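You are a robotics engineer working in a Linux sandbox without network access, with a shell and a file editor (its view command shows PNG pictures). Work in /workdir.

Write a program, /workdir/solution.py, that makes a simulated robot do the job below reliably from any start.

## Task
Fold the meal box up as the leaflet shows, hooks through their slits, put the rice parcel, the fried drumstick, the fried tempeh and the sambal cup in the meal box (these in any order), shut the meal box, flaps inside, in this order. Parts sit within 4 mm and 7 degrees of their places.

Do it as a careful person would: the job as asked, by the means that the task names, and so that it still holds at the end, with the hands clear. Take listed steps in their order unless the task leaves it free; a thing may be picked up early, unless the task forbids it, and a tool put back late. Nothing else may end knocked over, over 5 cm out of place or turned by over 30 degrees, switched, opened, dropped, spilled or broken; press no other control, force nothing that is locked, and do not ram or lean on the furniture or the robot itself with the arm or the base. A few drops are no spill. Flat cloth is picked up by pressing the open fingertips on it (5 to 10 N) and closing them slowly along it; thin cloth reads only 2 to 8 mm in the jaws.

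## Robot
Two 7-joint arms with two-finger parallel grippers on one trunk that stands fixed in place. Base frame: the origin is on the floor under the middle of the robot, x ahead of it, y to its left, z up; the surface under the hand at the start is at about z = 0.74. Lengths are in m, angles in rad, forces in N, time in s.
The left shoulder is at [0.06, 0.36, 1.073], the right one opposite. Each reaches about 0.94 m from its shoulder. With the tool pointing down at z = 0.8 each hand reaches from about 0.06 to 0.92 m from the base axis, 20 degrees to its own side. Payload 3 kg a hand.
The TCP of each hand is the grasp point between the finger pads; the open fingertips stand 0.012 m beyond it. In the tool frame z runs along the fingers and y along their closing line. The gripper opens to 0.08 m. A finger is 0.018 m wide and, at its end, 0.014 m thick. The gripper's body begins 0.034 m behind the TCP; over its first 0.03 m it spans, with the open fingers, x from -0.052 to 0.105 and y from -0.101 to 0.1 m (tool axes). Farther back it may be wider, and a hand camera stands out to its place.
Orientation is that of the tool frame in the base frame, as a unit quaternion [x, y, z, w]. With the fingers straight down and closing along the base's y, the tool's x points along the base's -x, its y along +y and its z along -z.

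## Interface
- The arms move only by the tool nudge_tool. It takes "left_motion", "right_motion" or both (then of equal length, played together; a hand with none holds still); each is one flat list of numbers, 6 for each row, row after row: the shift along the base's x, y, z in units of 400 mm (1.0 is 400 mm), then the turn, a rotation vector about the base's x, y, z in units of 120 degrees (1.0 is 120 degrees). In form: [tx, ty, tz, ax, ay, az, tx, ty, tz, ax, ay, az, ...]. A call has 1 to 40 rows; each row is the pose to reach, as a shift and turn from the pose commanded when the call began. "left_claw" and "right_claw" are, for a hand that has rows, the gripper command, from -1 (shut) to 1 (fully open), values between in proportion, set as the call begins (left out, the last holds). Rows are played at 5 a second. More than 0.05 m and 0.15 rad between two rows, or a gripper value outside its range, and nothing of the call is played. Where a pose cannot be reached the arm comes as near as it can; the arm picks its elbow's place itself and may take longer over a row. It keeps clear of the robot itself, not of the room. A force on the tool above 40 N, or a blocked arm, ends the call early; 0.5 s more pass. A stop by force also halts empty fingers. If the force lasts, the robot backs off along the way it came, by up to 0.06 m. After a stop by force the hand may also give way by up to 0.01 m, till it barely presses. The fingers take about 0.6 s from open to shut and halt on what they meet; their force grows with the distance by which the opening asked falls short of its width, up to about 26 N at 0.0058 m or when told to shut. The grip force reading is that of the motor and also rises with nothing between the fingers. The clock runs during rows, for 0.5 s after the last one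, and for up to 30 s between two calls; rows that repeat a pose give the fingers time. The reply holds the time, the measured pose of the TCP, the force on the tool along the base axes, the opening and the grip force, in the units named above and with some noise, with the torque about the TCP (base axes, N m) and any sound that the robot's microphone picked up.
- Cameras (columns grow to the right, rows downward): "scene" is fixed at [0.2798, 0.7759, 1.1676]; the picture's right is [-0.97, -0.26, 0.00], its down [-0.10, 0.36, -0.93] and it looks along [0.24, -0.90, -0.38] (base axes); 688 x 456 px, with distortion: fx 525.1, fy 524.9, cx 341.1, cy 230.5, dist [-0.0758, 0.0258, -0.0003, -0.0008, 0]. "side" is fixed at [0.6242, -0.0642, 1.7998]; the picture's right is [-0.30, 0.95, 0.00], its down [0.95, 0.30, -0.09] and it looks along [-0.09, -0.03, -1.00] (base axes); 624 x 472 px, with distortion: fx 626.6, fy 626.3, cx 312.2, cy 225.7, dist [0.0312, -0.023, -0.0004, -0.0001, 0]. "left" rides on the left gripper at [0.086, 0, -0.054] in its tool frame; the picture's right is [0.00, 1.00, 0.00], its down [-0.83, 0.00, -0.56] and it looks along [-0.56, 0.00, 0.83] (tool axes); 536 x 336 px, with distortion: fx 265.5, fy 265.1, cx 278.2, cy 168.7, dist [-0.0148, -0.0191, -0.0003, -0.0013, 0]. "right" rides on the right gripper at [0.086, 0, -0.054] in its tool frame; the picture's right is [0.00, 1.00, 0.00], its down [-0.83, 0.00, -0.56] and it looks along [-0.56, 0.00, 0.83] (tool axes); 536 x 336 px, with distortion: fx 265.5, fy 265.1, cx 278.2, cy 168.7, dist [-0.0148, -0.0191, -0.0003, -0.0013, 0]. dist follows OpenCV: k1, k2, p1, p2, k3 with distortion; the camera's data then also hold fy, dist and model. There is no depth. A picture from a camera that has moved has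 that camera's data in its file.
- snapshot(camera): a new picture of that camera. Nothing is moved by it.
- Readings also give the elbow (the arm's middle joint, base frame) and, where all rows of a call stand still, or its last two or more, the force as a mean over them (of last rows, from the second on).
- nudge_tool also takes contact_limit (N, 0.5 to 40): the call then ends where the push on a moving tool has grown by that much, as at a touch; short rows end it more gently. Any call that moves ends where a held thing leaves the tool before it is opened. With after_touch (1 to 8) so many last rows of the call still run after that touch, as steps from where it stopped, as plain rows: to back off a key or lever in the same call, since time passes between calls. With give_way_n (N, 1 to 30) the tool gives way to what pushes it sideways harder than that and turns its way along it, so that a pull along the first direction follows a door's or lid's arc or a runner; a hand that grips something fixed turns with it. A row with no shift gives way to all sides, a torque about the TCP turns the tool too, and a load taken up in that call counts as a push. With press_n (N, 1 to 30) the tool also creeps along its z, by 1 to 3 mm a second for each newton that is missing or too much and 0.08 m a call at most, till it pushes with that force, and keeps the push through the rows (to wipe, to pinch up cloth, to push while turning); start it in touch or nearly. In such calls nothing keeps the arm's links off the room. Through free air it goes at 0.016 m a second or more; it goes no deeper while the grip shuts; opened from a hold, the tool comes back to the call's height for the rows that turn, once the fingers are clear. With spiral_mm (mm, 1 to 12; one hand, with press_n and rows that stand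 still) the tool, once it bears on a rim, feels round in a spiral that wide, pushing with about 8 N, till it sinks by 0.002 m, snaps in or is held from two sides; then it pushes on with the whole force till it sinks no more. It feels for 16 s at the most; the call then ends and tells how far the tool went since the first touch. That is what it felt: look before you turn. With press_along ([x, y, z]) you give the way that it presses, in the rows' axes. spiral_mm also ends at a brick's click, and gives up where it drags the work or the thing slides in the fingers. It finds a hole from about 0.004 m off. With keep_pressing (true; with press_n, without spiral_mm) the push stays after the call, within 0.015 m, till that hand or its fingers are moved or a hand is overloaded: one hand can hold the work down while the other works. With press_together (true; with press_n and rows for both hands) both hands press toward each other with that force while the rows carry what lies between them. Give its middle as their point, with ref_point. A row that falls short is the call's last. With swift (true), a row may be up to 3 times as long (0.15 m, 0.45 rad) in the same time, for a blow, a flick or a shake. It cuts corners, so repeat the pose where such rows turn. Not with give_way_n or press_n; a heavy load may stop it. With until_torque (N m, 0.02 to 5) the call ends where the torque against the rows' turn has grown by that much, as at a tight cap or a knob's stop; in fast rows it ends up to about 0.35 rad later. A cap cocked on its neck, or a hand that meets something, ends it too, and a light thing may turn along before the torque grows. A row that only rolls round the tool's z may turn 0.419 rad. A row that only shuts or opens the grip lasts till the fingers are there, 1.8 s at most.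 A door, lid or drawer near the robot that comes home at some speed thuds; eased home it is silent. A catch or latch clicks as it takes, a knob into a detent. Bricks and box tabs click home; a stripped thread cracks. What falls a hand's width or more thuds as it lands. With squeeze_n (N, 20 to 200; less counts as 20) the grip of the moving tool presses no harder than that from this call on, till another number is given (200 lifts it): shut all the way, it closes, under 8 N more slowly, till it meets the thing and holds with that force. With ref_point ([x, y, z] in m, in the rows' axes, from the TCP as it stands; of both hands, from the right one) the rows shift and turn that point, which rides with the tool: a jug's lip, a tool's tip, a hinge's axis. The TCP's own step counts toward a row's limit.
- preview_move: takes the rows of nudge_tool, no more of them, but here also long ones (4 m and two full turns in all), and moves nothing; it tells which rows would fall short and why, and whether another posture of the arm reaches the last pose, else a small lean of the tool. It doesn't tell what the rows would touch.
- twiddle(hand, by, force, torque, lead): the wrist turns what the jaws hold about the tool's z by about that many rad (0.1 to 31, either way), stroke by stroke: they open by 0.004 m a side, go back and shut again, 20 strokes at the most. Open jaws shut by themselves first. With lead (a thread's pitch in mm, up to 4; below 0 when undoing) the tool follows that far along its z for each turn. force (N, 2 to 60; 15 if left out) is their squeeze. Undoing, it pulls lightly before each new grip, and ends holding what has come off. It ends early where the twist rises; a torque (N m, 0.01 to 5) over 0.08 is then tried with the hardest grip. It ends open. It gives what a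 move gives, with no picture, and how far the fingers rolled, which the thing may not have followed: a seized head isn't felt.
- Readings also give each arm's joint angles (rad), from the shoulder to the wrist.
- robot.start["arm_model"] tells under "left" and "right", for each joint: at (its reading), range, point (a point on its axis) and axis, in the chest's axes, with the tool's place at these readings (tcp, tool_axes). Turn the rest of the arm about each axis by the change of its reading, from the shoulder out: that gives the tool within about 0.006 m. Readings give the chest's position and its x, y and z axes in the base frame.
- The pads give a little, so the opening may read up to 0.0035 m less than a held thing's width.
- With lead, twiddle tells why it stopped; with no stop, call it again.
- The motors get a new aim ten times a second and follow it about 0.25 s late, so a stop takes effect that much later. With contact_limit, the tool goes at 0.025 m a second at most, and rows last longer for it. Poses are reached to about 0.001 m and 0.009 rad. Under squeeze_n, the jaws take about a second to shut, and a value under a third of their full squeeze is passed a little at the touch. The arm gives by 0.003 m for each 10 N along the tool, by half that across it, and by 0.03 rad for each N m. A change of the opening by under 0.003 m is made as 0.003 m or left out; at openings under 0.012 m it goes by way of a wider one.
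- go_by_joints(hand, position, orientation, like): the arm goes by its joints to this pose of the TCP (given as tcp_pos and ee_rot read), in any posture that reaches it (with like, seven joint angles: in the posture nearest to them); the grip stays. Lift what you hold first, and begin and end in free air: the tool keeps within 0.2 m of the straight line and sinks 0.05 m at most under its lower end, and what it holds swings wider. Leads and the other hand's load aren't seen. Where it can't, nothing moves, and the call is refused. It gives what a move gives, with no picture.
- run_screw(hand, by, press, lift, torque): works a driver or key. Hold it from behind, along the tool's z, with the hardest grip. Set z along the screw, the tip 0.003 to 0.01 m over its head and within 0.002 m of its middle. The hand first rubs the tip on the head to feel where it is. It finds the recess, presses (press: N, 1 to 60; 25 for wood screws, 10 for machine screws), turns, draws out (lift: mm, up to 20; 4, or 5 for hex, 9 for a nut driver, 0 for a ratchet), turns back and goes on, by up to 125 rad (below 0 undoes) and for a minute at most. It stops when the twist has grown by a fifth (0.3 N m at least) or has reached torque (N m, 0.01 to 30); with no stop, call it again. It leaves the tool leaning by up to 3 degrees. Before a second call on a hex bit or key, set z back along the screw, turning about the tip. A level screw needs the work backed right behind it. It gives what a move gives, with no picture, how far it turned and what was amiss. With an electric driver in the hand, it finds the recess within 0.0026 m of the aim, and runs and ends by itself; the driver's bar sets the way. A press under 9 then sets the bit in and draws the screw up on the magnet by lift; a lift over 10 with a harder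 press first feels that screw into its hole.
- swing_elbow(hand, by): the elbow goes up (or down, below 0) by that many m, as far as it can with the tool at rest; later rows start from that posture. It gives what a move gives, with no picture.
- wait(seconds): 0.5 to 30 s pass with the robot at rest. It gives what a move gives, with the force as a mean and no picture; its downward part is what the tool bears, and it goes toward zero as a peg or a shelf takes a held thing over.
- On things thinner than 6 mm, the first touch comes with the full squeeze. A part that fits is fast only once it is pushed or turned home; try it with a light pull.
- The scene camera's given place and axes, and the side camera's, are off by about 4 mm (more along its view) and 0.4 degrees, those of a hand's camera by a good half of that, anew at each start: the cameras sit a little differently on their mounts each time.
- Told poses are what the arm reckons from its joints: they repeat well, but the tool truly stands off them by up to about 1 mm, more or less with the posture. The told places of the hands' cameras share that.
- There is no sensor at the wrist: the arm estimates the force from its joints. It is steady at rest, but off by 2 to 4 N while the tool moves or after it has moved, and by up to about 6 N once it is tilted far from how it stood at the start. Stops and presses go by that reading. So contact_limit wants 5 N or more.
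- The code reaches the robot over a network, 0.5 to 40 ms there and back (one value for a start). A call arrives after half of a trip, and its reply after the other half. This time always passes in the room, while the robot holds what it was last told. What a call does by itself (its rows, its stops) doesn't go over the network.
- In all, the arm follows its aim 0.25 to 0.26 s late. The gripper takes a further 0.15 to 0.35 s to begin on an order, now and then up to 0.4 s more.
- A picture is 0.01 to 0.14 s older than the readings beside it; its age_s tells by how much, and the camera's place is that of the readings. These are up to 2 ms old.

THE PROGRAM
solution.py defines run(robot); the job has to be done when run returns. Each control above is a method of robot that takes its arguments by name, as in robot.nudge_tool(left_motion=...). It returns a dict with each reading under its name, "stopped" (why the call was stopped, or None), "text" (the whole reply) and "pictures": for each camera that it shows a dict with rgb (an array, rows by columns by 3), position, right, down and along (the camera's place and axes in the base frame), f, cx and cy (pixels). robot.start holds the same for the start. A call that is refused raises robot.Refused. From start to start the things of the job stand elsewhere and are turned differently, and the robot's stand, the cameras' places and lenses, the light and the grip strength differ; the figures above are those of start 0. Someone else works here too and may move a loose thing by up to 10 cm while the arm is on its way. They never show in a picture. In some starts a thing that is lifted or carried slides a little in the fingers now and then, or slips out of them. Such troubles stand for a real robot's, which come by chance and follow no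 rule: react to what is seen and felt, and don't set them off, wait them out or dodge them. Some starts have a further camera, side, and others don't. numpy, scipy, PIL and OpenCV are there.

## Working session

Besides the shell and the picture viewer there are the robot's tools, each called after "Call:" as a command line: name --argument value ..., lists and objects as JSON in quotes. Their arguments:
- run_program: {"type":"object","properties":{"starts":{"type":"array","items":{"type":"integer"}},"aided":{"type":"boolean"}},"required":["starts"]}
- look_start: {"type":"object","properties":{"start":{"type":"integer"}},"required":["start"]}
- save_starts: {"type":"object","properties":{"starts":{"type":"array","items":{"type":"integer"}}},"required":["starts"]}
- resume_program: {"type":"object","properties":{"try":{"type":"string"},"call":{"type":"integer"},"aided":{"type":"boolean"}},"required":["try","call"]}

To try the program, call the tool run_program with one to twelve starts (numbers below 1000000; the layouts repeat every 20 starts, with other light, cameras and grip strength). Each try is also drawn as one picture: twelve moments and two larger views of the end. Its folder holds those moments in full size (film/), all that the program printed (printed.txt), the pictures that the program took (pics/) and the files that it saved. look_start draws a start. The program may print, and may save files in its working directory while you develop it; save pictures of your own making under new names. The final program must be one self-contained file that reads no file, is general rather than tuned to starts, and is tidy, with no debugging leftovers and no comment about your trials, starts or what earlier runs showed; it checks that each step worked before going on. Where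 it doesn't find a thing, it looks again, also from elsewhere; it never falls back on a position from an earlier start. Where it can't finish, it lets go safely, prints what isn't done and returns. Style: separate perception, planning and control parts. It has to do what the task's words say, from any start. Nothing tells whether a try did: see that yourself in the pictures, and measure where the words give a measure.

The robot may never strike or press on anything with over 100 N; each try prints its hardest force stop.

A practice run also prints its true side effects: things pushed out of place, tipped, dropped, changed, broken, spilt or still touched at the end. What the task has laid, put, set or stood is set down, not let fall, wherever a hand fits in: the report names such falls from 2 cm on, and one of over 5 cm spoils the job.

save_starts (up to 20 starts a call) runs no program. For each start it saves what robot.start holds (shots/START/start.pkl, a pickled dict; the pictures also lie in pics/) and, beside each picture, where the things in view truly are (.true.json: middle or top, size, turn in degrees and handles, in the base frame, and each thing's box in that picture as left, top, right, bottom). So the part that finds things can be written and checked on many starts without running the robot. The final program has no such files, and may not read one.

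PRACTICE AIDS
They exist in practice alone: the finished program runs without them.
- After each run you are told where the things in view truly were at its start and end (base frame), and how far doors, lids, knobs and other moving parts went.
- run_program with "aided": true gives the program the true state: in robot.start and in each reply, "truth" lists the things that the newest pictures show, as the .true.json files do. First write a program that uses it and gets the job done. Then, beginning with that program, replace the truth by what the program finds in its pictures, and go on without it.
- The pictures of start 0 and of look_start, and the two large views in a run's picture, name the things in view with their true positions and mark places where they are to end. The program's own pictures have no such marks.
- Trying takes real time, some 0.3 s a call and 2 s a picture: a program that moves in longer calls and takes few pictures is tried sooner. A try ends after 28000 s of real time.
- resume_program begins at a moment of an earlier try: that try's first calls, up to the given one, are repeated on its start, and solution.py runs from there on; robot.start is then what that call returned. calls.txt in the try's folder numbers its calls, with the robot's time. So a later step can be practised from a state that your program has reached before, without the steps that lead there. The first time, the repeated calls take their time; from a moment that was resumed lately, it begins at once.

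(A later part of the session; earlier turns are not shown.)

```bash
cd /workdir && sed -n 333,422p dev/job.py
```

```text
        crease = wing_crease(self.bench.table, self.bench.box.frame, hand)
        self.bench.doubts = {name: (0, 60)}
        self.arms.go(hand, *self.bench.over(hand, crease.edge(34, -10), 40), crease.edge(20.5, -10).at(12), gap=0)
        met = (self.arms.pose(hand).p - crease.edge(0, -10).p) @ crease.frame.R[:, 0]
        radius = met - 4.5
        st(self.arms, f'met {met:.1f}', hand)  #DEV
        self.arms.go(hand, *[crease.edge(radius * cos(a) + 2.3, radius * sin(a) - 10).at(12) for a in steps(0, 72, 8)])
        st(self.arms, 'top', hand)  #DEV
        self.arms.go(hand, crease.edge(32, 11).at(60))
        self.bench.expect({name: 34})
        self.bench.inspect(hand)

    def bend_back_tab(self, hand):
        name = "tab", hand, BACK
        crease = Crease(name, 88)
        self.hold(-hand, 56, wide=True)
        self.bench.doubts = {name: (0, 75)}
        self.arms.go(hand, *self.bench.over(hand, crease.edge(46, 5), 40), gap=0)
        if self.angle(name) < 15:
            self.prise(hand, crease, 56)
            self.arms.go(hand, crease.edge(46, 28).at(60))
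            st(self.arms, 'loose', hand)  #DEV
        self.arms.go(hand, *crease.sweep(88), *[crease.on_face(30, a).at(60) for a in (100, 112, 120, 125)])
        st(self.arms, 'tab', hand)  #DEV
        self.arms.go(hand, *[crease.on_face(30, a) for a in (110, 90, 70, 55)], crease.edge(42, 42).at(100))
        self.bench.expect({name: 62})
        self.bench.inspect(hand)

    def lock_corner(self):
        """Bring a corner's tab round the side wall till its hook clicks through the slit."""
        hand, end = self.open_corners()[0]
        first = (-hand, end) in self.open_corners()
        if self.angle(("wall", BACK)) > 75:
            self.squeeze_corner()
        elif end == FRONT:
            self.lock_front_corner(hand, first)
        else:
            self.lock_tipped_corner(self.bench.nearer_hand())

    def press_home(self, hand, end, way):
        """Push a tab well past the click of its hook, as a hook that has only just caught works loose."""
        self.arms.clicks = 0
        self.arms.go(hand, *way)
        st(self.arms, 'pressed', hand, -hand)  #DEV
        if self.arms.clicks:
            self.bench.expect({("wall", end): 90, ("tab", hand, end): 90})

    def lock_front_corner(self, hand, first):
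        self.hold(-hand, 56)
        self.bench.doubts = {("wall", FRONT): (0, 95), ("tab", hand, FRONT): (0, 90)}
        slack = -0.7 if first else 3
        if first:
            self.arms.go(hand, Pose((120 * hand, -110, 130), hand_axes(90)))
            if self.angle(("wall", FRONT)) < 12:
                self.loosen_wall(hand, Crease(("wall", FRONT), 40 * hand, 0, 1))
            crease = Crease(("wall", FRONT), 87.3 * hand, -10, 1)
            self.arms.go(hand, crease.edge(62, 36).at(60), *crease.sweep(88), gap=60)
        else:
            self.arms.go(hand, *self.bench.over(hand, corner_pose(hand, 0, slack).shifted(y=-12)), gap=60)
        approach = [corner_pose(hand, a, slack).at(40) for a in (0, 15, 30, 45, 60, 70, 78, 84, 90)]
        self.press_home(hand, FRONT, approach + [corner_pose(hand, 90, slack, 5).at(10)])
        self.arms.go(hand, approach[-1], approach[-1].shifted(15 * hand, -15).at(50))
        st(self.arms, 'off')  #DEV
        self.bench.inspect(*HANDS)

    def tip(self, hand, last):
        """Roll the gripped box on from where it is, and ease it down on the table."""
        first = min(range(92), key=lambda a: np.linalg.norm(tipping_pose(hand, a).R - self.arms.aim(hand).R))
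        self.arms.go(hand, *[tipping_pose(hand, a).at(60 if abs(last - a) > 5 else 12) for a in steps(first, last, 5)])

    def lock_tipped_corner(self, hand):
        """Roll the box onto its back wall with the other hand, and press the tab home while it lies so."""
        grip = tipping_pose(-hand, 0)
        self.bench.withdraw(*HANDS)
        self.bench.doubts = {("wall", BACK): (0, 95), ("tab", hand, BACK): (35, 90), "lid": (-5, 5)}
        self.bench.settle(-hand, wide=True)
        self.arms.go(-hand, grip.lifted_to(130), grip.shifted(z=35), grip.at(50), gap=30)
        self.arms.pinch(-hand)
        self.bench.believe(Box(tipping_place(self.bench.table, self.bench.box.frame), self.bench.box.angles))
        for _ in range(3):
            if (hand, BACK) in self.open_corners():
                with suppress(Setback):
                    self.tip(-hand, 91)
                    st(self.arms, 'tipped', -hand)  #DEV
                    self.arms.go(hand, *self.bench.over(hand, tipped_tab_pose(hand, -35)), gap=80)
                    self.press_home(hand, BACK, [tipped_tab_pose(hand, 0).at(30), tipped_tab_pose(hand, 4).at(10)])
                self.arms.go(hand, self.arms.aim(hand).shifted(35 * hand).at(100), lookout(hand))
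        self.tip(-hand, 0)
        self.arms.go(-hand, gap=20)
        self.arms.go(-hand, grip.shifted(y=-15, z=30).at(100), grip.shifted(-80 * hand, -15, 60), lookout(-hand))
```

```bash
cd /workdir && cat dev/see.py
```

```text
# ======================================================================================
# Perception
# ======================================================================================

MAP_CELL = 2
MAP_X, MAP_Y = np.arange(200, 1000, MAP_CELL), np.arange(-800, 800, MAP_CELL)
LIGHT, NAVY, ORANGE, BACKGROUND = range(4)
DIRECTIONS = 8


def block(xs, ys, heights):
    """The corners of a block in the tool frame, with its heights taken from the fingertips."""
    return [(x, y, TIP - height) for x in xs for y in ys for height in heights]


def hand_blocks(gap, whole):
    """Convex pieces that cover the fingers, or the whole hand."""
    fingers = [block((-11, 11), (s * gap / 2 - 2 * s, s * (gap / 2 + 16)), (-1,))
               + block((-12, 12), (s * gap / 2 - 2 * s, s * (gap / 2 + 30)), (36, 46)) for s in (1, -1)]
    body = [block((-32, 32), (-103, 103), (45, 115)), block((-55, 110), (-18, 18), (56, 100)),
            block((-60, 60), (-60, 60), (110, 270))]
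    return fingers + body if whole else fingers


class View:
    """A hand camera's picture, freed of distortion, and which of its pixels the robot leaves clear."""

    def __init__(self, hand, picture, mounts, robot_parts):
        self.hand, self.mounts = hand, mounts
        axes = np.column_stack([picture[axis] for axis in ("right", "down", "along")])
        self.told = Pose(1000 * np.array(picture["position"]), Rotation.from_matrix(axes).as_matrix())
        self.lens = vec((picture["f"], 0, picture["cx"]), (0, picture.get("fy", picture["f"]), picture["cy"]),
                        (0, 0, 1))
        rgb = np.asarray(picture["rgb"], np.float32)
        maps = cv2.initUndistortRectifyMap(self.lens, vec(*picture.get("dist", [0] * 5)), None, self.lens,
                                           rgb.shape[1::-1], cv2.CV_32F)
        self.rgb = cv2.GaussianBlur(cv2.remap(rgb, *maps, cv2.INTER_LINEAR), (0, 0), 0.6)
        clear = cv2.remap(np.ones(rgb.shape[:2], np.uint8), *maps, cv2.INTER_NEAREST)
        for part in robot_parts:
            clear[self.silhouette([part]) > 0] = 0
        self.clear = cv2.erode(clear, np.ones((7, 7)), borderValue=0)

    @property
    def pose(self):
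        return self.told @ self.mounts[self.hand]

    def project(self, points):
        seen = self.pose.inverse().apply(points) @ self.lens.T
        return seen[..., :2] / np.maximum(seen[..., 2:], 5)

    def rays(self, pixels):
        return np.insert(pixels, 2, 1, axis=-1) @ np.linalg.inv(self.lens).T @ self.pose.R.T

    def on_level(self, pixels, z):
        rays = self.rays(pixels)
        return self.pose.p + rays * (z - self.pose.p[2]) / np.minimum(rays[..., 2:], -1e-3)

    def silhouette(self, convex_parts):
        image = np.zeros(self.rgb.shape[:2], np.uint8)
        for part in convex_parts:
            hull = cv2.convexHull(np.round(16 * self.project(part)).astype(np.int32))
            cv2.fillConvexPoly(image, hull, 1, shift=4)
        return image

    def as_map(self, image, level=TABLE):
        """An image of this view laid out on the table, with rows along MAP_X and columns along MAP_Y."""
        cells = np.column_stack([(0, MAP_CELL, 0), (MAP_CELL, 0, 0), vec(MAP_X[0], MAP_Y[0], level) - self.pose.p])
        to_picture = self.lens @ self.pose.R.T @ cells
        laid = cv2.warpPerspective(image, to_picture, (len(MAP_Y), len(MAP_X)),
                                   flags=cv2.INTER_LINEAR | cv2.WARP_INVERSE_MAP)
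        rows, columns = np.ogrid[:len(MAP_X), :len(MAP_Y)]
        laid[to_picture[2, 0] * columns + to_picture[2, 1] * rows + to_picture[2, 2] < 5] = 0
        return laid

    @cached_property
    def edge_maps(self):
        """For each direction, how much each cell of the table's map speaks for an edge near it, or against."""
        plan = cv2.GaussianBlur(self.as_map(self.rgb), (0, 0), 1)
        slope_x, slope_y = np.gradient(plan, axis=(0, 1))
        usual = np.sqrt(cv2.blur(np.sum(slope_x ** 2 + slope_y ** 2, axis=2), (11, 11)) + 2)
        clear, maps = self.as_map(self.clear), []
        for angle in np.arange(DIRECTIONS) * 180 / DIRECTIONS:
            across = np.linalg.norm(slope_x * float(cos(angle)) + slope_y * float(sin(angle)), axis=2)
            along = np.linalg.norm(slope_y * float(cos(angle)) - slope_x * float(sin(angle)), axis=2)
            sharp = cv2.dilate(np.clip((across - along) / (0.5 + usual), 0, 1), np.ones((3, 3)))
            maps.append(np.pad((cv2.blur(sharp, (3, 3)) - 0.25) * clear, 1))
        return maps

    @cached_property
    def colours(self):
        """Hue, saturation and value, with the grey of the table and the robot taken as neutral."""
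        smooth = cv2.GaussianBlur(self.rgb, (0, 0), 0.8)
        grey = (smooth.min(axis=2) > 0.7 * smooth.max(axis=2)) & (smooth.min(axis=2) > 40)
        cast = np.median(smooth[grey] / smooth[grey].mean(axis=1, keepdims=True), axis=0) if grey.any() else 1
        return cv2.split(cv2.cvtColor(smooth / cast / 255, cv2.COLOR_RGB2HSV))

    def coloured(self, hues, saturation):
        hue, strength, value = self.colours
        return ((hue - hues[0]) % 360 < hues[1] - hues[0]) & (strength > saturation) & (value > 0.08) & (self.clear > 0)


def read_at(image, pixels):
    flat = np.clip(pixels, -9, 9999).astype(np.float32).reshape(len(pixels), -1, 2)
    return cv2.remap(image, flat, None, cv2.INTER_LINEAR).reshape(pixels.shape[:-1] + image.shape[2:])


def trace_blank():
    """Points round all panels and slits, as rows of panel number, x, y and outward direction; and a chart of
    the flat blank that tells the panel at each square millimetre."""
    points, chart = [], np.full((600, 600), len(PANELS), np.uint8)
    for number, panel in enumerate(PANELS.values()):
        for loop, sense in [(panel.outline, 1)] + [(slit, -1) for slit in panel.slits]:
            cv2.fillPoly(chart, [np.round(loop[:, ::-1] + 300).astype(np.int32)], number if sense > 0 else len(PANELS))
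            for a, b in zip(loop, np.roll(loop, -1, axis=0)):
                length = np.linalg.norm(b - a)
                normal = vec(b[1] - a[1], a[0] - b[0]) / length
                normal *= sense * np.sign(normal @ (a - loop.mean(axis=0)))
                count = int(length // 3.5)
                points += [(number, *(a + (b - a) * (k + 0.5) / count), *normal) for k in range(count)]
    return np.array(points), chart


RIM, CHART = trace_blank()


class Box:
    """Where the box is believed to be, and how far each crease is believed to be folded."""

    def __init__(self, frame, angles):
        self.frame, self.angles = frame, angles

    def moved(self, x=0, y=0, yaw=0):
        return Box(flat_pose(self.frame.p[0] + x, self.frame.p[1] + y, TABLE, self.frame.yaw + yaw), self.angles)

    def folded(self, angles):
        return Box(self.frame, {**self.angles, **angles})

    @cached_property
    def placements(self):
        poses = [self.frame @ pose for pose in panel_poses(self.angles).values()]
        return np.array([pose.R for pose in poses]), np.array([pose.p for pose in poses])

    def place(self, panels, flat_points):
        turns, shifts = self.placements
        return np.einsum("nij,nj->ni", turns[panels], flat_points) + shifts[panels]

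    def seen_from(self, point):
        """A point in each panel's own frame."""
        turns, shifts = self.placements
        return np.einsum("pi,pij->pj", point - shifts, turns)

    def first_hit(self, origin, rays):
        """The number of the panel that each ray meets first; one past the last panel for none."""
        eyes, rays = self.seen_from(origin)[:, None], rays @ self.placements[0]
        reach = (CARD / 2 - eyes[..., 2]) / (rays[..., 2] + 1e-9)
        cells = np.clip(np.round(eyes + reach[..., None] * rays) + 300, 0, 599).astype(int)
        hit = (CHART[cells[..., 0], cells[..., 1]] == np.arange(len(PANELS))[:, None]) & (reach > 0)
        return np.where(hit.any(axis=0), np.where(hit, reach, np.inf).argmin(axis=0), len(PANELS))


class Edges:
    """The points of the box's edges at which a view should show a change of colour."""

    def __init__(self, view, box, whole=False):
        panel = RIM[:, 0].astype(int)
        eyes = box.seen_from(view.pose.p)
        outside = [ORANGE if name == "lid" else NAVY for name in PANELS]
        colour = np.append(np.where(eyes[:, 2] > CARD / 2, LIGHT, outside), BACKGROUND)
        cut_shows = np.sum((eyes[panel, :2] - RIM[:, 1:3]) * RIM[:, 3:], axis=1) > 0
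        flat = np.column_stack([RIM[:, 1:3], CARD * ((colour[panel] == LIGHT) | (colour[panel] == NAVY) & cut_shows)])
        out = np.insert(RIM[:, 3:], 2, 0, axis=1)
        point = box.place(panel, flat)
        pixel = view.project(point)
        along = view.project(box.place(panel, flat + np.cross(out, (0, 0, 1)))) - pixel
        size = np.linalg.norm(along, axis=1) + 1e-9
        along /= size[:, None]
        normal = along[:, ::-1] * (1, -1)
        normal *= np.sign(np.sum(normal * (view.project(box.place(panel, flat + out)) - pixel), axis=1))[:, None]
        within, beyond = (box.first_hit(view.pose.p, view.rays(pixel + k * normal)) for k in (-2, 2))
        keep = (within == panel) & (colour[beyond] != colour[panel])
        if not whole:
            keep &= read_at(view.clear, pixel) > 0
        self.view, self.panel, self.flat, self.point = view, panel[keep], flat[keep], point[keep]
        self.pixel, self.along, self.normal = pixel[keep], along[keep], normal[keep]
        self.weight = np.minimum(size[keep], 1)
        self.brightens = ((colour[panel] == NAVY) * 1.0 - (colour[beyond] == NAVY))[keep]

    def contrast(self, offsets):
        """How strongly the colour changes so many pixels out from each point; 1 is a faint edge."""
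        if not len(self.pixel):
            return np.zeros((0, len(offsets)))
        centres = (self.pixel[:, None, None] + offsets[:, None, None] * self.normal[:, None, None]
                   + vec(-1.5, 0, 1.5)[:, None] * self.along[:, None, None])
        inner, outer = (read_at(self.view.rgb, centres + k * self.normal[:, None, None]).mean(axis=2) for k in (-1, 1))
        return np.where(self.brightens[:, None] == 0, np.linalg.norm(outer - inner, axis=2) / 10,
                        np.maximum(self.brightens[:, None] * (outer - inner)[..., 0], 0) / 14)

    def support(self):
        """From -1 to 1 for each point, as the picture belies or bears out an edge there."""
        strength = self.contrast(vec(-0.7, 0, 0.7)).max(axis=1) ** 2
        return self.weight * (strength - 1) / (strength + 1)

    def match(self, reach):
        """How far out from each point the picture's edge lies, and how much that can be trusted."""
        offsets = np.arange(-reach - 1, reach + 1.1, 0.5)
        contrast = ndimage.gaussian_filter1d(self.contrast(offsets), 1, axis=1)
        before, at, after = contrast[:, :-2], contrast[:, 1:-1], contrast[:, 2:]
        merit = at * (at > before) * (at >= after) / (1 + (offsets[1:-1] / reach) ** 2)
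        best = np.arange(len(merit)), merit.argmax(axis=1)
        fine = 0.25 * (after - before)[best] / np.maximum((2 * at - before - after)[best], 1e-6)
        trust = self.weight * (merit[best] > 0) * at[best] ** 2 / (at[best] ** 2 + 2)
        return offsets[1:-1][best[1]] + np.clip(fine, -0.5, 0.5), trust

    def shift(self, box, mount=Pose()):
        """How far the points move outward in the picture for another state of the box or the camera's mount."""
        camera = self.view.pose
        points = (camera @ (camera @ mount).inverse()).apply(box.place(self.panel, self.flat))
        return np.sum((self.view.project(points) - self.pixel) * self.normal, axis=1)


def support(views, box):
    return sum(Edges(view, box).support().sum() for view in views)


def agreement(views, box):
    """From -1 to 1, how well the views bear out this state of the box."""
    return support(views, box) / (20 + sum(Edges(view, box).weight.sum() for view in views))


def search_box(views, box, reach, swing):
    """The best rough place for the box, within reach and swing of where it is believed to be."""
    shifts, found = steps(-reach, reach, 4), []
    for yaw in steps(-swing, swing, 3):
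        votes = np.zeros((len(shifts), len(shifts)))
        for view in views:
            edges = Edges(view, box.moved(yaw=yaw), whole=True)
            spots = view.on_level(edges.pixel, TABLE)
            runs = view.on_level(edges.pixel + edges.along, TABLE) - spots
            directions = np.round((heading(runs.T) + 90) * DIRECTIONS / 180).astype(int) % DIRECTIONS
            gains = (view.pose.p[2] - TABLE) / np.maximum(view.pose.p[2] - edges.point[:, 2], 1)
            for spot, direction, gain in list(zip(spots, directions, gains))[::3]:
                if gain < 1.6:
                    rows, columns = (np.clip((spot[k] + gain * shifts - axis[0]) / MAP_CELL + 1.5, 0, len(axis) + 1)
                                     .astype(int) for k, axis in enumerate((MAP_X, MAP_Y)))
                    votes += view.edge_maps[direction][rows][:, columns]
        row, column = np.unravel_index(votes.argmax(), votes.shape)
        found.append((votes.max(), shifts[row], shifts[column], yaw))
    return box.moved(*max(found)[1:])


def scan_crease(views, box, name, low, high):
    """The box with the one crease at the angle that the views bear out best; in doubt, the believed one."""
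    def merit(angle):
        return support(views, box.folded({name: angle})) - min(abs(angle - box.angles[name]) / 15, 1)
    return box.folded({name: max([box.angles[name], *steps(low, high, 140 / PANELS[name].length)], key=merit)})


def small_motion(values):
    return Pose(values[:3], Rotation.from_rotvec(np.radians(values[3:])).as_matrix())


def fit_box(views, box, creases=(), mounts=None):
    """Fit the box's place and the named creases to the edges in the views; with mounts, correct these too."""
    count = 3 + len(creases)
    hands = list(mounts or ())
    doubt = vec(10, 10, 5, *[4] * len(creases), *[2, 2, 3, 0.2, 0.2, 0.2] * len(hands))
    total = np.zeros(len(doubt))

    def changed(step):
        turned = {name: box.angles[name] + by for name, by in zip(creases, step[3:])}
        return box.moved(*step[:3]).folded(turned), dict(zip(hands, map(small_motion, step[count:].reshape(-1, 6))))

    for reach in (5, 3, 2, 1.5):
        edges = [Edges(view, box) for view in views]
        offset, trust = np.hstack([each.match(reach) for each in edges])
        slopes = np.column_stack([np.hstack([each.shift(trial, moves.get(each.view.hand, Pose())) for each in edges])
                                  for trial, moves in map(changed, 0.01 * np.eye(len(doubt)))]) / 0.01
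        step = np.zeros(len(doubt))
        for _ in range(8):
            weighted = slopes.T * trust / (1 + ((offset - slopes @ step) / (0.4 * reach)) ** 2)
            step = np.linalg.solve(weighted @ slopes + np.diag(doubt ** -2), weighted @ offset - total / doubt ** 2)
        total += step
        box, moves = changed(step)
        for hand, move in moves.items():
            mounts[hand] = mounts[hand] @ move
    return box


def locate_box(views, box, doubts, reach=130, swing=36):
    """The state of the box that the views bear out, or None. Doubts gives ranges for creases that may have moved."""
    def refined(guess):
        for name, (low, high) in doubts.items():
            guess = scan_crease(views, guess, name, low, high)
        return fit_box(views, guess, list({"lid": None, **doubts}))

    found = [refined(fit_box(views, box))]
    if agreement(views, found[0]) < 0.55:
        found.append(refined(fit_box(views, search_box(views, box, reach, swing))))
    best = max(found, key=lambda each: support(views, each))
    return best if agreement(views, best) > 0.2 else None


class Table:
    """The table's front edge, and the room on it that the trays and the leaflet leave."""

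    FREE_DEPTH = 315

    def __init__(self, views):
        self.edge = self.find_edge(views)
        taken = sum(view.as_map(np.uint8(view.coloured(*colour))) for view in views for colour in (YELLOW, PINK)) > 0
        taken = ndimage.binary_opening(taken, iterations=2)
        taken[MAP_X > (self.edge or 0) + self.FREE_DEPTH] = True
        self.room = MAP_CELL * (ndimage.distance_transform_edt(~taken) - ndimage.distance_transform_edt(taken))

    @staticmethod
    def find_edge(views):
        """Of the lines that run right across in front of the robot, the farthest; the others are on the floor."""
        lines, seen = 0, 0
        for view in views:
            plan = cv2.GaussianBlur(view.as_map(np.log(view.rgb + 10)), (0, 0), sigmaX=4, sigmaY=0.7)
            slope = np.linalg.norm(np.gradient(plan, axis=0), axis=2)
            usual = cv2.blur(slope, (1, 15))
            clear = (view.as_map(view.clear) > 0) & (np.abs(MAP_Y) < 450)
            lines = lines | ndimage.maximum_filter1d((slope > 1.7 * usual + 0.004) & clear, 3, axis=0)
            seen = seen | clear
        share = lines.sum(axis=1) / np.maximum(seen.sum(axis=1), 200) * (MAP_X < 600)
        rows = np.flatnonzero((share > 0.55) & (share == ndimage.maximum_filter1d(share, 9)))
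        trace_edge(share)  #DEV
        return MAP_X[rows[-1]] if len(rows) else None

    def room_at(self, points):
        return read_at(self.room, (points[..., ::-1] - (MAP_Y[0], MAP_X[0])) / MAP_CELL)


def correlation(inner, outer, squares, share):
    """How well a likeness image tells a shape, which takes up a share of an area, from the rest of the area."""
    mean = share * inner + (1 - share) * outer
    return (inner - outer) * np.sqrt(share * (1 - share) / (np.maximum(squares - mean ** 2, 0) + 0.001))


class FoodFinder:
    """Finds a food in a view by its silhouette."""

    def __init__(self, view, food):
        self.view, self.food = view, food
        if food.colour:
            self.likeness = ndimage.binary_fill_holes(view.coloured(*food.colour)).astype(np.float32)
        else:
            self.likeness = 0.4 * np.log(view.colours[2] + 0.05) - (view.coloured(*PINK) | view.coloured(*RED))
        self.trays = view.coloured(*YELLOW) | view.coloured(*PINK)
        if food is TEMPEH:
            self.blot_out(FoodFinder(view, DRUMSTICK))

    def blot_out(self, rival):
        """Take a larger food of the same colour out of the likeness."""
        for pose in map(rival.refine, rival.candidates(True)):
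            if rival.merit(pose) > 0.7:
                self.likeness[sum(rival.surround(pose)) > 0] = 0

    def surround(self, pose):
        """The food's silhouette, and a band round it."""
        shape = self.view.silhouette([pose.apply(part) for part in self.food.parts])
        margin = max(2, round(5 * self.view.lens[0, 0] / np.linalg.norm(pose.p - self.view.pose.p)))
        grown = cv2.dilate(shape, cv2.getStructuringElement(cv2.MORPH_ELLIPSE, (2 * margin + 1,) * 2))
        return shape & self.view.clear, (grown - shape) & self.view.clear

    def merit(self, pose):
        shape, band = self.surround(pose)
        inner, outer = cv2.countNonZero(shape), cv2.countNonZero(band)
        if min(inner, outer) < 60:
            return 0
        mean, spread = cv2.meanStdDev(self.likeness, mask=shape | band)
        return correlation(cv2.mean(self.likeness, shape)[0], cv2.mean(self.likeness, band)[0],
                           (mean ** 2 + spread ** 2).item(), inner / (inner + outer))

    def refine(self, pose):
        merit = self.merit(pose)
        moves = np.vstack([np.eye(3), -np.eye(3)]) * (1, 1, 1.5 * (self.food is not CUP))
        for size in (4, 4, 2, 2, 2, 1, 1, 1, 0.5, 0.5):
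            for x, y, yaw in size * moves:
                trial = pose @ flat_pose(x, y, 0, yaw)
                merit, pose = max((merit, pose), (self.merit(trial), trial), key=lambda each: each[0])
        return pose

    def candidates(self, allowed):
        """The likeliest rough poses on the allowed cells of the map."""
        level = TABLE + TRAY_FLOOR + self.food.height / 2
        plan = self.view.as_map(self.likeness, level)
        allowed = allowed & (cv2.erode(self.view.as_map(self.view.clear, level), np.ones((19, 19))) > 0)
        yaws, merits = np.arange(0, self.food.period, 15), []
        for yaw in yaws:
            shape = np.zeros((61, 61), np.float32)
            for part in self.food.parts:
                cells = (part @ turn("z", yaw).T)[:, 1::-1] / MAP_CELL + 30.5
                cv2.fillConvexPoly(shape, cv2.convexHull(cells.astype(np.int32)), 1)
            whole = cv2.dilate(shape, cv2.getStructuringElement(cv2.MORPH_ELLIPSE, (9, 9)))
            means = [cv2.filter2D(image, -1, kernel / kernel.sum())
                     for image, kernel in ((plan, shape), (plan, whole - shape), (plan ** 2, whole))]
            merits.append(correlation(*means, shape.sum() / whole.sum()) * allowed)
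        best, turned = np.max(merits, axis=0), yaws[np.argmax(merits, axis=0)]
        peaks = np.argwhere((best == ndimage.maximum_filter(best, 15)) & (best > 0.3))
        return [flat_pose(MAP_X[row], MAP_Y[column], TABLE + TRAY_FLOOR, turned[row, column])
                for row, column in sorted(peaks, key=lambda cell: -best[tuple(cell)])[:4]]

    def on_tray(self, pose):
        return cv2.mean(np.uint8(self.trays), self.surround(pose)[1])[0] > 0.25

    def find(self, allowed):
        """The poses, on a tray or on the table, at which the food may be, each with a rating."""
        poses = [pose if self.on_tray(pose) else self.refine(pose.shifted(z=-TRAY_FLOOR))
                 for pose in map(self.refine, self.candidates(allowed))]
        trace_food(self, poses)  #DEV
        return {pose: self.merit(pose) + 0.2 * self.on_tray(pose) for pose in poses if self.merit(pose) > 0.55}


def best_rated(ratings):
    return max(ratings, key=ratings.get, default=None)


def cells_near(point, reach):
    return np.hypot(MAP_X[:, None] - point[0], MAP_Y - point[1]) < reach
```

```bash
cd /workdir && cat dev/vt.py tmp/show.py dev/dbg.py; head -c 5000 runs/059_start155/log.txt
```

```text
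import time,pickle
for f in('geo','see','plan','util'): exec(compile(open(f'/workdir/dev/{f}.py').read(),f'/workdir/dev/{f}.py','exec'))
np.set_printoptions(precision=1,suppress=True,linewidth=200)
CAM=Pose((86,0,-54),np.column_stack([(0,1,0),(-.829,0,-.559),(-.559,0,.829)]))
FLAT={n:0 for n in PANELS}
def mkview(p,hand,mounts,gap=80):
    told=Pose(1000*np.array(p['position']),np.column_stack([p[a] for a in('right','down','along')])); tcp=told@CAM.inverse()
    return View(hand,p,mounts,[tcp.apply(b) for b in hand_blocks(gap,False)])
def draw(v,box,s=2,crop=True):
    im=cv2.resize(np.clip(v.rgb*(0.6+0.6*v.clear[...,None]),0,255).astype('u1'),None,fx=s,fy=s,interpolation=cv2.INTER_CUBIC); e=Edges(v,box)
    for p,k in zip(e.pixel,e.support()): cv2.circle(im,tuple(np.round(((p+.5)*s-.5)*16).astype(int).tolist()),14,(0,255,0) if k>0 else (255,0,0),-1,cv2.LINE_AA,4)
    if crop and len(e.pixel):
        lo=np.maximum(0,(e.pixel.min(0)-25)*s).astype(int); hi=((e.pixel.max(0)+25)*s).astype(int); im=im[lo[1]:hi[1],lo[0]:hi[0]]
    return im
mkp=lambda t:Pose(t[0],np.array(t[1]))
def runpics(d): return {tuple(np.round(json.load(open(f))['position'],3)):f[:-5]+'.png' for f in glob.glob(d+'/pics/*t.json') if 'true' not in f}
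def handpics(d): return [f for f in sorted(glob.glob(d+'/pics/*t.png'),key=lambda f:int(os.path.basename(f).split('_')[0])) if not os.path.basename(f).startswith('000')]
def review(f,v,M):
    parts=[mkp(p).apply(b) for h,(p,g) in v['arms'].items() for b in hand_blocks(g,h!=v['hand'])]
    p=load(f); assert np.abs(p['position']-v['pos']).max()<1e-3,(f,v['t']); return View(v['hand'],p,M,parts)
def looks(d): return [eval(l) for l in open(d+'/looks.txt')]
def mkbox(b): return b and Box(flat_pose(*b[0],b[1]),b[2])
trace_edge=trace_food=lambda *a:None
def index(d):
    "look number -> (record, picture files); the calibration's is negative"
    out={}; P=handpics(d); ns=[int(l.split()[0][4:]) for l in open(d+'/log.txt') if l.startswith('LOOK')]
    for n,r in zip(ns,looks(d)):
        out[n if len(r['views'])<4 else -n]=(r,P[n-len(r['views']):n])
    return out
def getlook(I,k):
    r,fs=I[k]; M={h:mkp(m) for h,m in r['mounts'].items()}
    return [review(f,v,M) for f,v in zip(fs,r['views'])],mkbox(r['prior']),mkbox(r.get('true')),r['scans']
def recal(I):
    k=[k for k in I if k<0][0]; V,B,T,S=getlook(I,k); M=V[0].mounts
    for h in M: M[h]=Pose()
    for _ in range(2): B=fit_box(V,B,mounts=M)
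    return V,B,T,M
exec(open('/workdir/dev/vt.py').read())
d=glob.glob('/workdir/runs/'+sys.argv[1]+'*')[0]; I=index(d); ims=[]; s=float(sys.argv[2]); cols=int(sys.argv[3])
for a in sys.argv[4:]:
    k=int(a.rstrip('lr+')); V,B,T,S=getlook(I,k); F=mkbox(I[k][0]['box']) or B
    for v in V:
        if a.rstrip('+')[-1].isdigit() or HANDS[v.hand][0] in a:
            if '+' in a: im=draw(v,F,s)
            else:
                px=Edges(v,F,True).pixel; lo=np.maximum(0,px.min(0)-20).astype(int); hi=(px.max(0)+20).astype(int)
                im=cv2.resize((255*(np.clip(v.rgb,0,255)/255)**.65).astype('u1')[lo[1]:hi[1],lo[0]:hi[0]],None,fx=s,fy=s,interpolation=cv2.INTER_CUBIC)
            im=im.copy(); cv2.putText(im,f'{k}{HANDS[v.hand][0]}',(3,14),0,0.5,(255,255,0),1); ims.append(im)
montage(ims,'/workdir/tmp/a.png',cols=cols)
np.set_printoptions(precision=1, suppress=True, linewidth=200)
LOG=open('log.txt','w')
def log(*a):
    print(*a,file=LOG); LOG.flush()
SH={'meal box':'box','left wall':'LW','right wall':'RW','front wall':'FW','back wall':'BW','lid':'LID','tuck flap':'TF','left lid wing':'LWG','right lid wing':'RWG'}
for a in('front','back'):
    for b in('left','right'):
        SH[f'{a} {b} corner tab']=(a[0]+b[0]).upper()+'T'; SH[f'{a} {b} hook']=(a[0]+b[0]).upper()+'H'
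def truth(r): return {SH.get(t['name'].replace('meal box ',''),t['name']):t for t in r.get('truth',[])}
SEEN={}
JL=open('joints.txt','w')
def pz(P): return (P.p.tolist(),P.R.tolist())
def trace_text(A):
    TR.update(truth(A.reading))
    print(A.reading['time'],*[A.reading[n+k] for n in HANDS.values() for k in('_joint angles','_elbow')],file=JL); JL.flush()
    for l in A.reading['text'].split('\n'):
        if (not l.startswith(('time','left','right','chest')) or ':' not in l or ' hand ' in l) and 'stops so far' not in l: log('   !!',l[:150])
def st(A,tag,*hs):
    T=truth(A.reading); b=T.get('box')
    new={k:T[k]['now'] for k in sorted(T) if abs(T[k].get('now',0)-SEEN.get(k,0))>0.7}
    log(tag,A.reading['time'],*[f"{HANDS[h][0]}{A.pose(h).p-A.aim(h).p} F{(A.read(h,'contact_force')@A.frame.R).round()}" for h in hs],
        f"| {A.frame.inverse().apply(1000*vec(*b['centre'])).round()} {wrap(b['yaw']-A.frame.yaw):.0f} t{b['tilt']}" if b else '',' '.join(f"{k}={v:g}" for k,v in new.items()))
    SEEN.update(new)
def js(A): log([(A.reading[n+'_joint angles'],A.reading[n+'_elbow']) for n in HANDS.values()])
LR={1:'R',-1:'L'}; FB={-1:'F',1:'B'}
TN={'lid':'LID','tuck':'TF'}
for s_ in(1,-1):
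    TN['side',s_]=LR[s_]+'W'; TN['wing',s_]=LR[s_]+'WG'; TN['wall',s_]=FB[s_]+'W'
    for e_ in(1,-1): TN['tab',s_,e_]=FB[e_]+LR[s_]+'T'; TN['hook',s_,e_]=FB[e_]+LR[s_]+'H'
LOOKS=open('looks.txt','w'); VIEWS=[]; TR={}
def trace_edge(s): log('edge',[(int(MAP_X[i]),round(float(s[i]),2)) for i in np.flatnonzero((s>.3)&(s==ndimage.maximum_filter1d(s,9)))])
def trace_view(J,hand,reply,parts):
    TR.update(truth(J.arms.reading)); TR.update(truth(reply)); p=reply['pictures'][HANDS[hand]]
    VIEWS.append(dict(hand=hand,t=J.arms.reading['time'],pos=list(map(float,p['position'])),arms={h:(pz(J.arms.measured(h)),J.arms.gap(h)) for h in HANDS}))
def true_frame():
    b=TR['box']; yaw=b['yaw']
    ax=[heading(TR[k]['axis'])-o for k,o in(('LW',90),('RW',-90),('FW',180),('BW',0),('LID',0)) if k in TR]
    ax=[a for a in ax if abs(wrap(a-yaw))<1]
    if ax: yaw+=wrap(ax[0]-yaw)*0.8
    return flat_pose(b['centre'][0]*1000,b['centre'][1]*1000,740,yaw)
def bz(b): return b and (b.frame.p.tolist(),float(b.frame.yaw),{k:float(v) for k,v in b.angles.items()})
def trace_look(J,views,box,scans):
    rec=dict(views=VIEWS[-len(views):],prior=bz(J.box),box=bz(box),scans=scans,mounts={h:pz(m) for h,m in J.mounts.items()})
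    s=f"LOOK{len(VIEWS)} {VIEWS[-1]['t']} {''.join(HANDS[v.hand][0] for v in views)}"
    if box: s+=f" {box.frame.p[:2]} {box.frame.yaw:.1f} a{agreement(views,box):.2f}"
    if 'box' in TR:
        F=true_frame(); rec['true']=bz(Box(F,{k:TR.get(n,{}).get('now',0) for k,n in TN.items()}))
        if box:
            s+=f" err{F.inverse().apply(box.frame.p)[:2]} {wrap(box.frame.yaw-F.yaw):.1f} "
            s+=' '.join(f"{n}={box.angles[k]:.0f}/{TR[n]['now']:.0f}" for k,n in TN.items() if n in TR and (k in(scans or()) or abs(box.angles[k]-TR[n]['now'])>max(3,300/PANELS[k].length)))
    elif box: s+=' '+' '.join(f"{TN[k]}={box.angles[k]:.0f}" for k in scans or())
    log(s); print(repr(rec),file=LOOKS); LOOKS.flush()
def true_food(food):
    t=TR.get(food.name)
    return t and flat_pose(*(1000*vec(*t['centre'][:2])),1000*t['foot_top_z'][0],t['yaw']+90*(food is TEMPEH)+180*(food is DRUMSTICK))
def ferr(food,p):
    T=true_food(food); return f"err{T.inverse().apply(p.p)} {wrap(p.yaw-T.yaw,food.period):.0f}" if T else f"{p.p} {p.yaw:.0f}"
def trace_food(F,poses):
    P=sorted(poses,key=lambda p:-F.merit(p)-.2*F.on_tray(p))
    log(f'  food{len(VIEWS)}',F.food.name[-6:],*([ferr(F.food,P[0])] if P else []),*[f"{F.merit(p):.2f}{'t'*F.on_tray(p)}" for p in P[:2]])
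def trace_held(P,F,hand,nominal,seen):
    log('  held nominal',ferr(F.food,nominal),f'{F.merit(nominal):.2f} seen',ferr(F.food,seen),f'{F.merit(seen):.2f} tilt',TR.get(F.food.name,{}).get('tilt'),f'gap {P.arms.gap(hand):.1f}')
def trace_stock(P):
    log('  stock',*[f"{f.name[-6:]} {p.p[:2].round()} {p.yaw:.0f} {ferr(f,P.bench.box.frame@p) if TR else ''} t{TR.get(f.name,{}).get('tilt')};" for f,p in P.packed.items()])
TASKS=open('tasks.txt','w'); ALL=[]
def stages():
    S=[getattr(getattr(t.act,'func',t.act),'__self__',None) for t in ALL]
    return [s for s in S if isinstance(s,Folder)][0],[s for s in S if isinstance(s,Packer)][0]
def trace_task(task,B,attempt):
    A=B.arms; F,P=stages(); log(f"== {ALL.index(task)} {task.aim} {'RETRY '*(attempt>{1:9,13:3}.get(ALL.index(task),0))}{A.reading['time']}")
    print(repr(dict(n=ALL.index(task),t=A.reading['time'],cmd={h:pz(p) for h,p in A.commanded.items()},box=bz(B.box),mounts={h:pz(m) for h,m in B.mounts.items()},holder=B.holder,
        edge=B.table and int(B.table.edge),place=F.place and pz(F.place),rise={h:float(r) for h,r in F.rise.items()},packed={f.name:pz(p) for f,p in P.packed.items()})),file=TASKS); TASKS.flush()
RESUME=[]; LAST=99
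def trace_start(B,tasks):
    ALL.extend(tasks)
    if not RESUME: return tasks[:LAST]
    R=min(RESUME,key=lambda r:abs(r['t']+.5-B.arms.reading['time'])); F,P=stages(); mk=lambda t:Pose(t[0],np.array(t[1])); b=R['box']
    B.arms.commanded={h:mk(t) for h,t in R['cmd'].items()}; B.believe(Box(flat_pose(*b[0],b[1]),b[2])); B.mounts.update({h:mk(m) for h,m in R['mounts'].items()}); B.holder=R['holder']
    B.table=Table.__new__(Table); B.table.edge=R['edge']; B.table.room=np.full((400,800),99.); F.place=mk(R['place']); F.rise=R['rise']
    P.packed.update({f:mk(R['packed'][f.name]) for f in SPOTS if f.name in R['packed']})
    return tasks[R['n']:LAST]
def trace_end(B):
    st(B.arms,'end'); B.arms.wait(5); st(B.arms,'end+30')
    for c in('scene','side'):
        with suppress(B.robot.Refused): TR.update(truth(B.robot.snapshot(camera=c)))
    log('END',B.arms.reading['time'],' '.join(f"{n}={TR[n]['now']:g}" for n in TN.values() if n in TR))
== 0 find the blank and the table's edge 1.1
LOOK2 9.8 lr [ 553.5 -205. ] -106.5 a0.86 err[1.8 1. ] -0.5 
edge [(320, 0.68), (360, 0.68), (402, 0.57), (422, 0.38), (438, 0.89)]
goal 438 [ 508. -145.  740.]
== 1 slide the blank to the table's edge 9.8
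LOOK3 18.6 r [ 553.7 -205.9] -106.0 a0.41 err[2.6 1.5] 0.2 
LOOK5 51.0 lr [ 507.8 -136.7] 154.6 a0.74 err[0.8 1.1] 0.2 
== 1 slide the blank to the table's edge 51.0
LOOK6 56.5 r
SETBACK the box is not to be seen
LOOK8 69.6 lr [ 507.8 -136.5] 154.6 a0.73 err[0.8 1. ] 0.2 
== 1 slide the blank to the table's edge 69.6
LOOK9 75.3 r
SETBACK the box is not to be seen
LOOK11 88.5 lr [ 507.7 -136.7] 154.8 a0.73 err[0.9 1.1] 0.5 
== 1 slide the blank to the table's edge 88.5
LOOK12 94.0 r [ 509.1 -133.8] 154.0 a0.22 err[ 0.9 -2. ] -0.4 
LOOK14 116.0 lr [ 504.4 -145.1] 92.4 a0.75 err[-1.   0.6] 0.1 LID=-4/-0
== 2 calibrate the cameras 116.0
LOOK15 121.1 l [ 504.5 -143. ] 92.2 a0.65 err[1.  0.5] 0.0 LID=-6/-0
LOOK16 128.9 l [ 505.1 -141.5] 92.4 a0.49 err[ 2.5 -0.2] 0.1 LID=-8/-0
LOOK17 133.7 l [ 503.1 -145.4] 91.6 a0.52 err[-1.3  2. ] -0.7 
LOOK18 136.7 l [ 502.3 -146.1] 92.1 a0.90 err[-2.   2.7] -0.1 
LOOK19 147.7 r [ 505.3 -142.1] 92.4 a0.55 err[ 1.9 -0.4] 0.2 
LOOK20 154.8 r [ 505.3 -139.6] 92.2 a0.32 err[ 4.4 -0.5] -0.0 
LOOK21 159.6 r
SETBACK the box is not to be seen
LOOK23 173.0 lr [ 504.3 -144.9] 92.3 a0.76 err[-0.8  0.8] 0.1 LID=-4/-0
== 2 calibrate the cameras RETRY 173.0
LOOK24 177.2 l [ 504.3 -142.8] 92.3 a0.65 err[1.2 0.6] 0.1 LID=-5/-0
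LOOK25 184.3 l [ 504.8 -141.5] 92.5 a0.54 err[2.5 0.1] 0.2 
LOOK26 189.3 l [ 502.9 -145.4] 91.6 a0.51 err[-1.3  2.2] -0.7 
LOOK27 192.6 l [ 502.2 -146.1] 92.1 a0.90 err[-2.   2.8] -0.1 
LOOK28 204.0 r [ 505.5 -142.2] 92.4 a0.54 err[ 1.8 -0.6] 0.2 
LOOK29 211.5 r [ 505.9 -139.3] 92.2 a0.27 err[ 4.7 -1.1] -0.0 
LOOK30 216.3 r
SETBACK the box is not to be seen
LOOK32 229.7 lr [ 504.1 -144.9] 92.4 a0.72 err[-0.9  0.9] 0.2 LID=-5/-0
== 2 calibrate the cameras RETRY 229.7
LOOK33 234.1 l [ 504.3 -142.8] 92.3 a0.63 err[1.2 0.7] 0.0 LID=-6/-0
LOOK34 241.2 l [ 505.2 -141.5] 92.3 a0.52 err[ 2.5 -0.3] 0.1 LID=-8/-0
LOOK35 246.0 l [ 503.  -145.3] 91.5 a0.54 err[-1.2  2.1] -0.7 
LOOK36 249.0 l [ 502.4 -146.3] 92.1 a0.90 err[-2.2  2.7] -0.1 
LOOK37 260.1 r [ 505.2 -142.2] 92.4 a0.54 err[ 1.8 -0.3] 0.2 
LOOK38 267.5 r [ 505.5 -139.3] 92.2 a0.29 err[ 4.7 -0.7] 0.0 
LOOK39 272.4 r
SETBACK the box is not to be seen
LOOK41 285.7 lr [ 504.3 -145.2] 92.3 a0.74 err[-1.1  0.7] 0.1 LID=-4/-0
== 2 calibrate the cameras RETRY 285.7
LOOK42 290.8 l [ 504.4 -142.9] 92.3 a0.64 err[1.1 0.5] 0.0 LID=-6/-0
LOOK43 298.0 l [ 505.2 -141.2] 92.3 a0.49 err[ 2.8 -0.4] 0.1 LID=-8/-0
LOOK44 303.6 l [ 503.1 -145.2] 91.6 a0.56 err[-1.1  1.9] -0.6 
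LOOK45 306.8 l [ 502.4 -146. ] 92.1 a0.90 err[-1.9  2.7] -0.1 
LOOK46 318.3 r [ 505.4 -142.3] 92.4 a0.56 err[ 1.7 -0.5] 0.2 
LOOK47 325.6 r [ 505.6 -139.3] 92.2 a0.34 err[ 4.7 -0.8] -0.0 
LOOK48 330.5 r
SETBACK the box is not to be seen
LOOK50 343.9 lr [ 504.6 -145. ] 92.4 a0.74 err[-1.   0.5] 0.1 LID=-4/-0
end 343.9 | [ 1. -0.  1.] -0 t0 
end+30 349.6 | [ 1. -0.  1.] -0 t0 
END 349.6 LID=-0.4 TF=-0 RW=0 RWG=0 BW=-0.3 BRT=0 BRH=-0 FRT=0 FRH=-0 LW=0 LWG=0.1 FW=0.1 BLT=0.1 BLH=-0 FLT=0.1 FLH=-0
```

```bash
cd /workdir && python3 tmp/show.py 059_start155 1.5 3 3+ 6+ 19+ 20+ 21+ 17+
```

```text
(no output)
```

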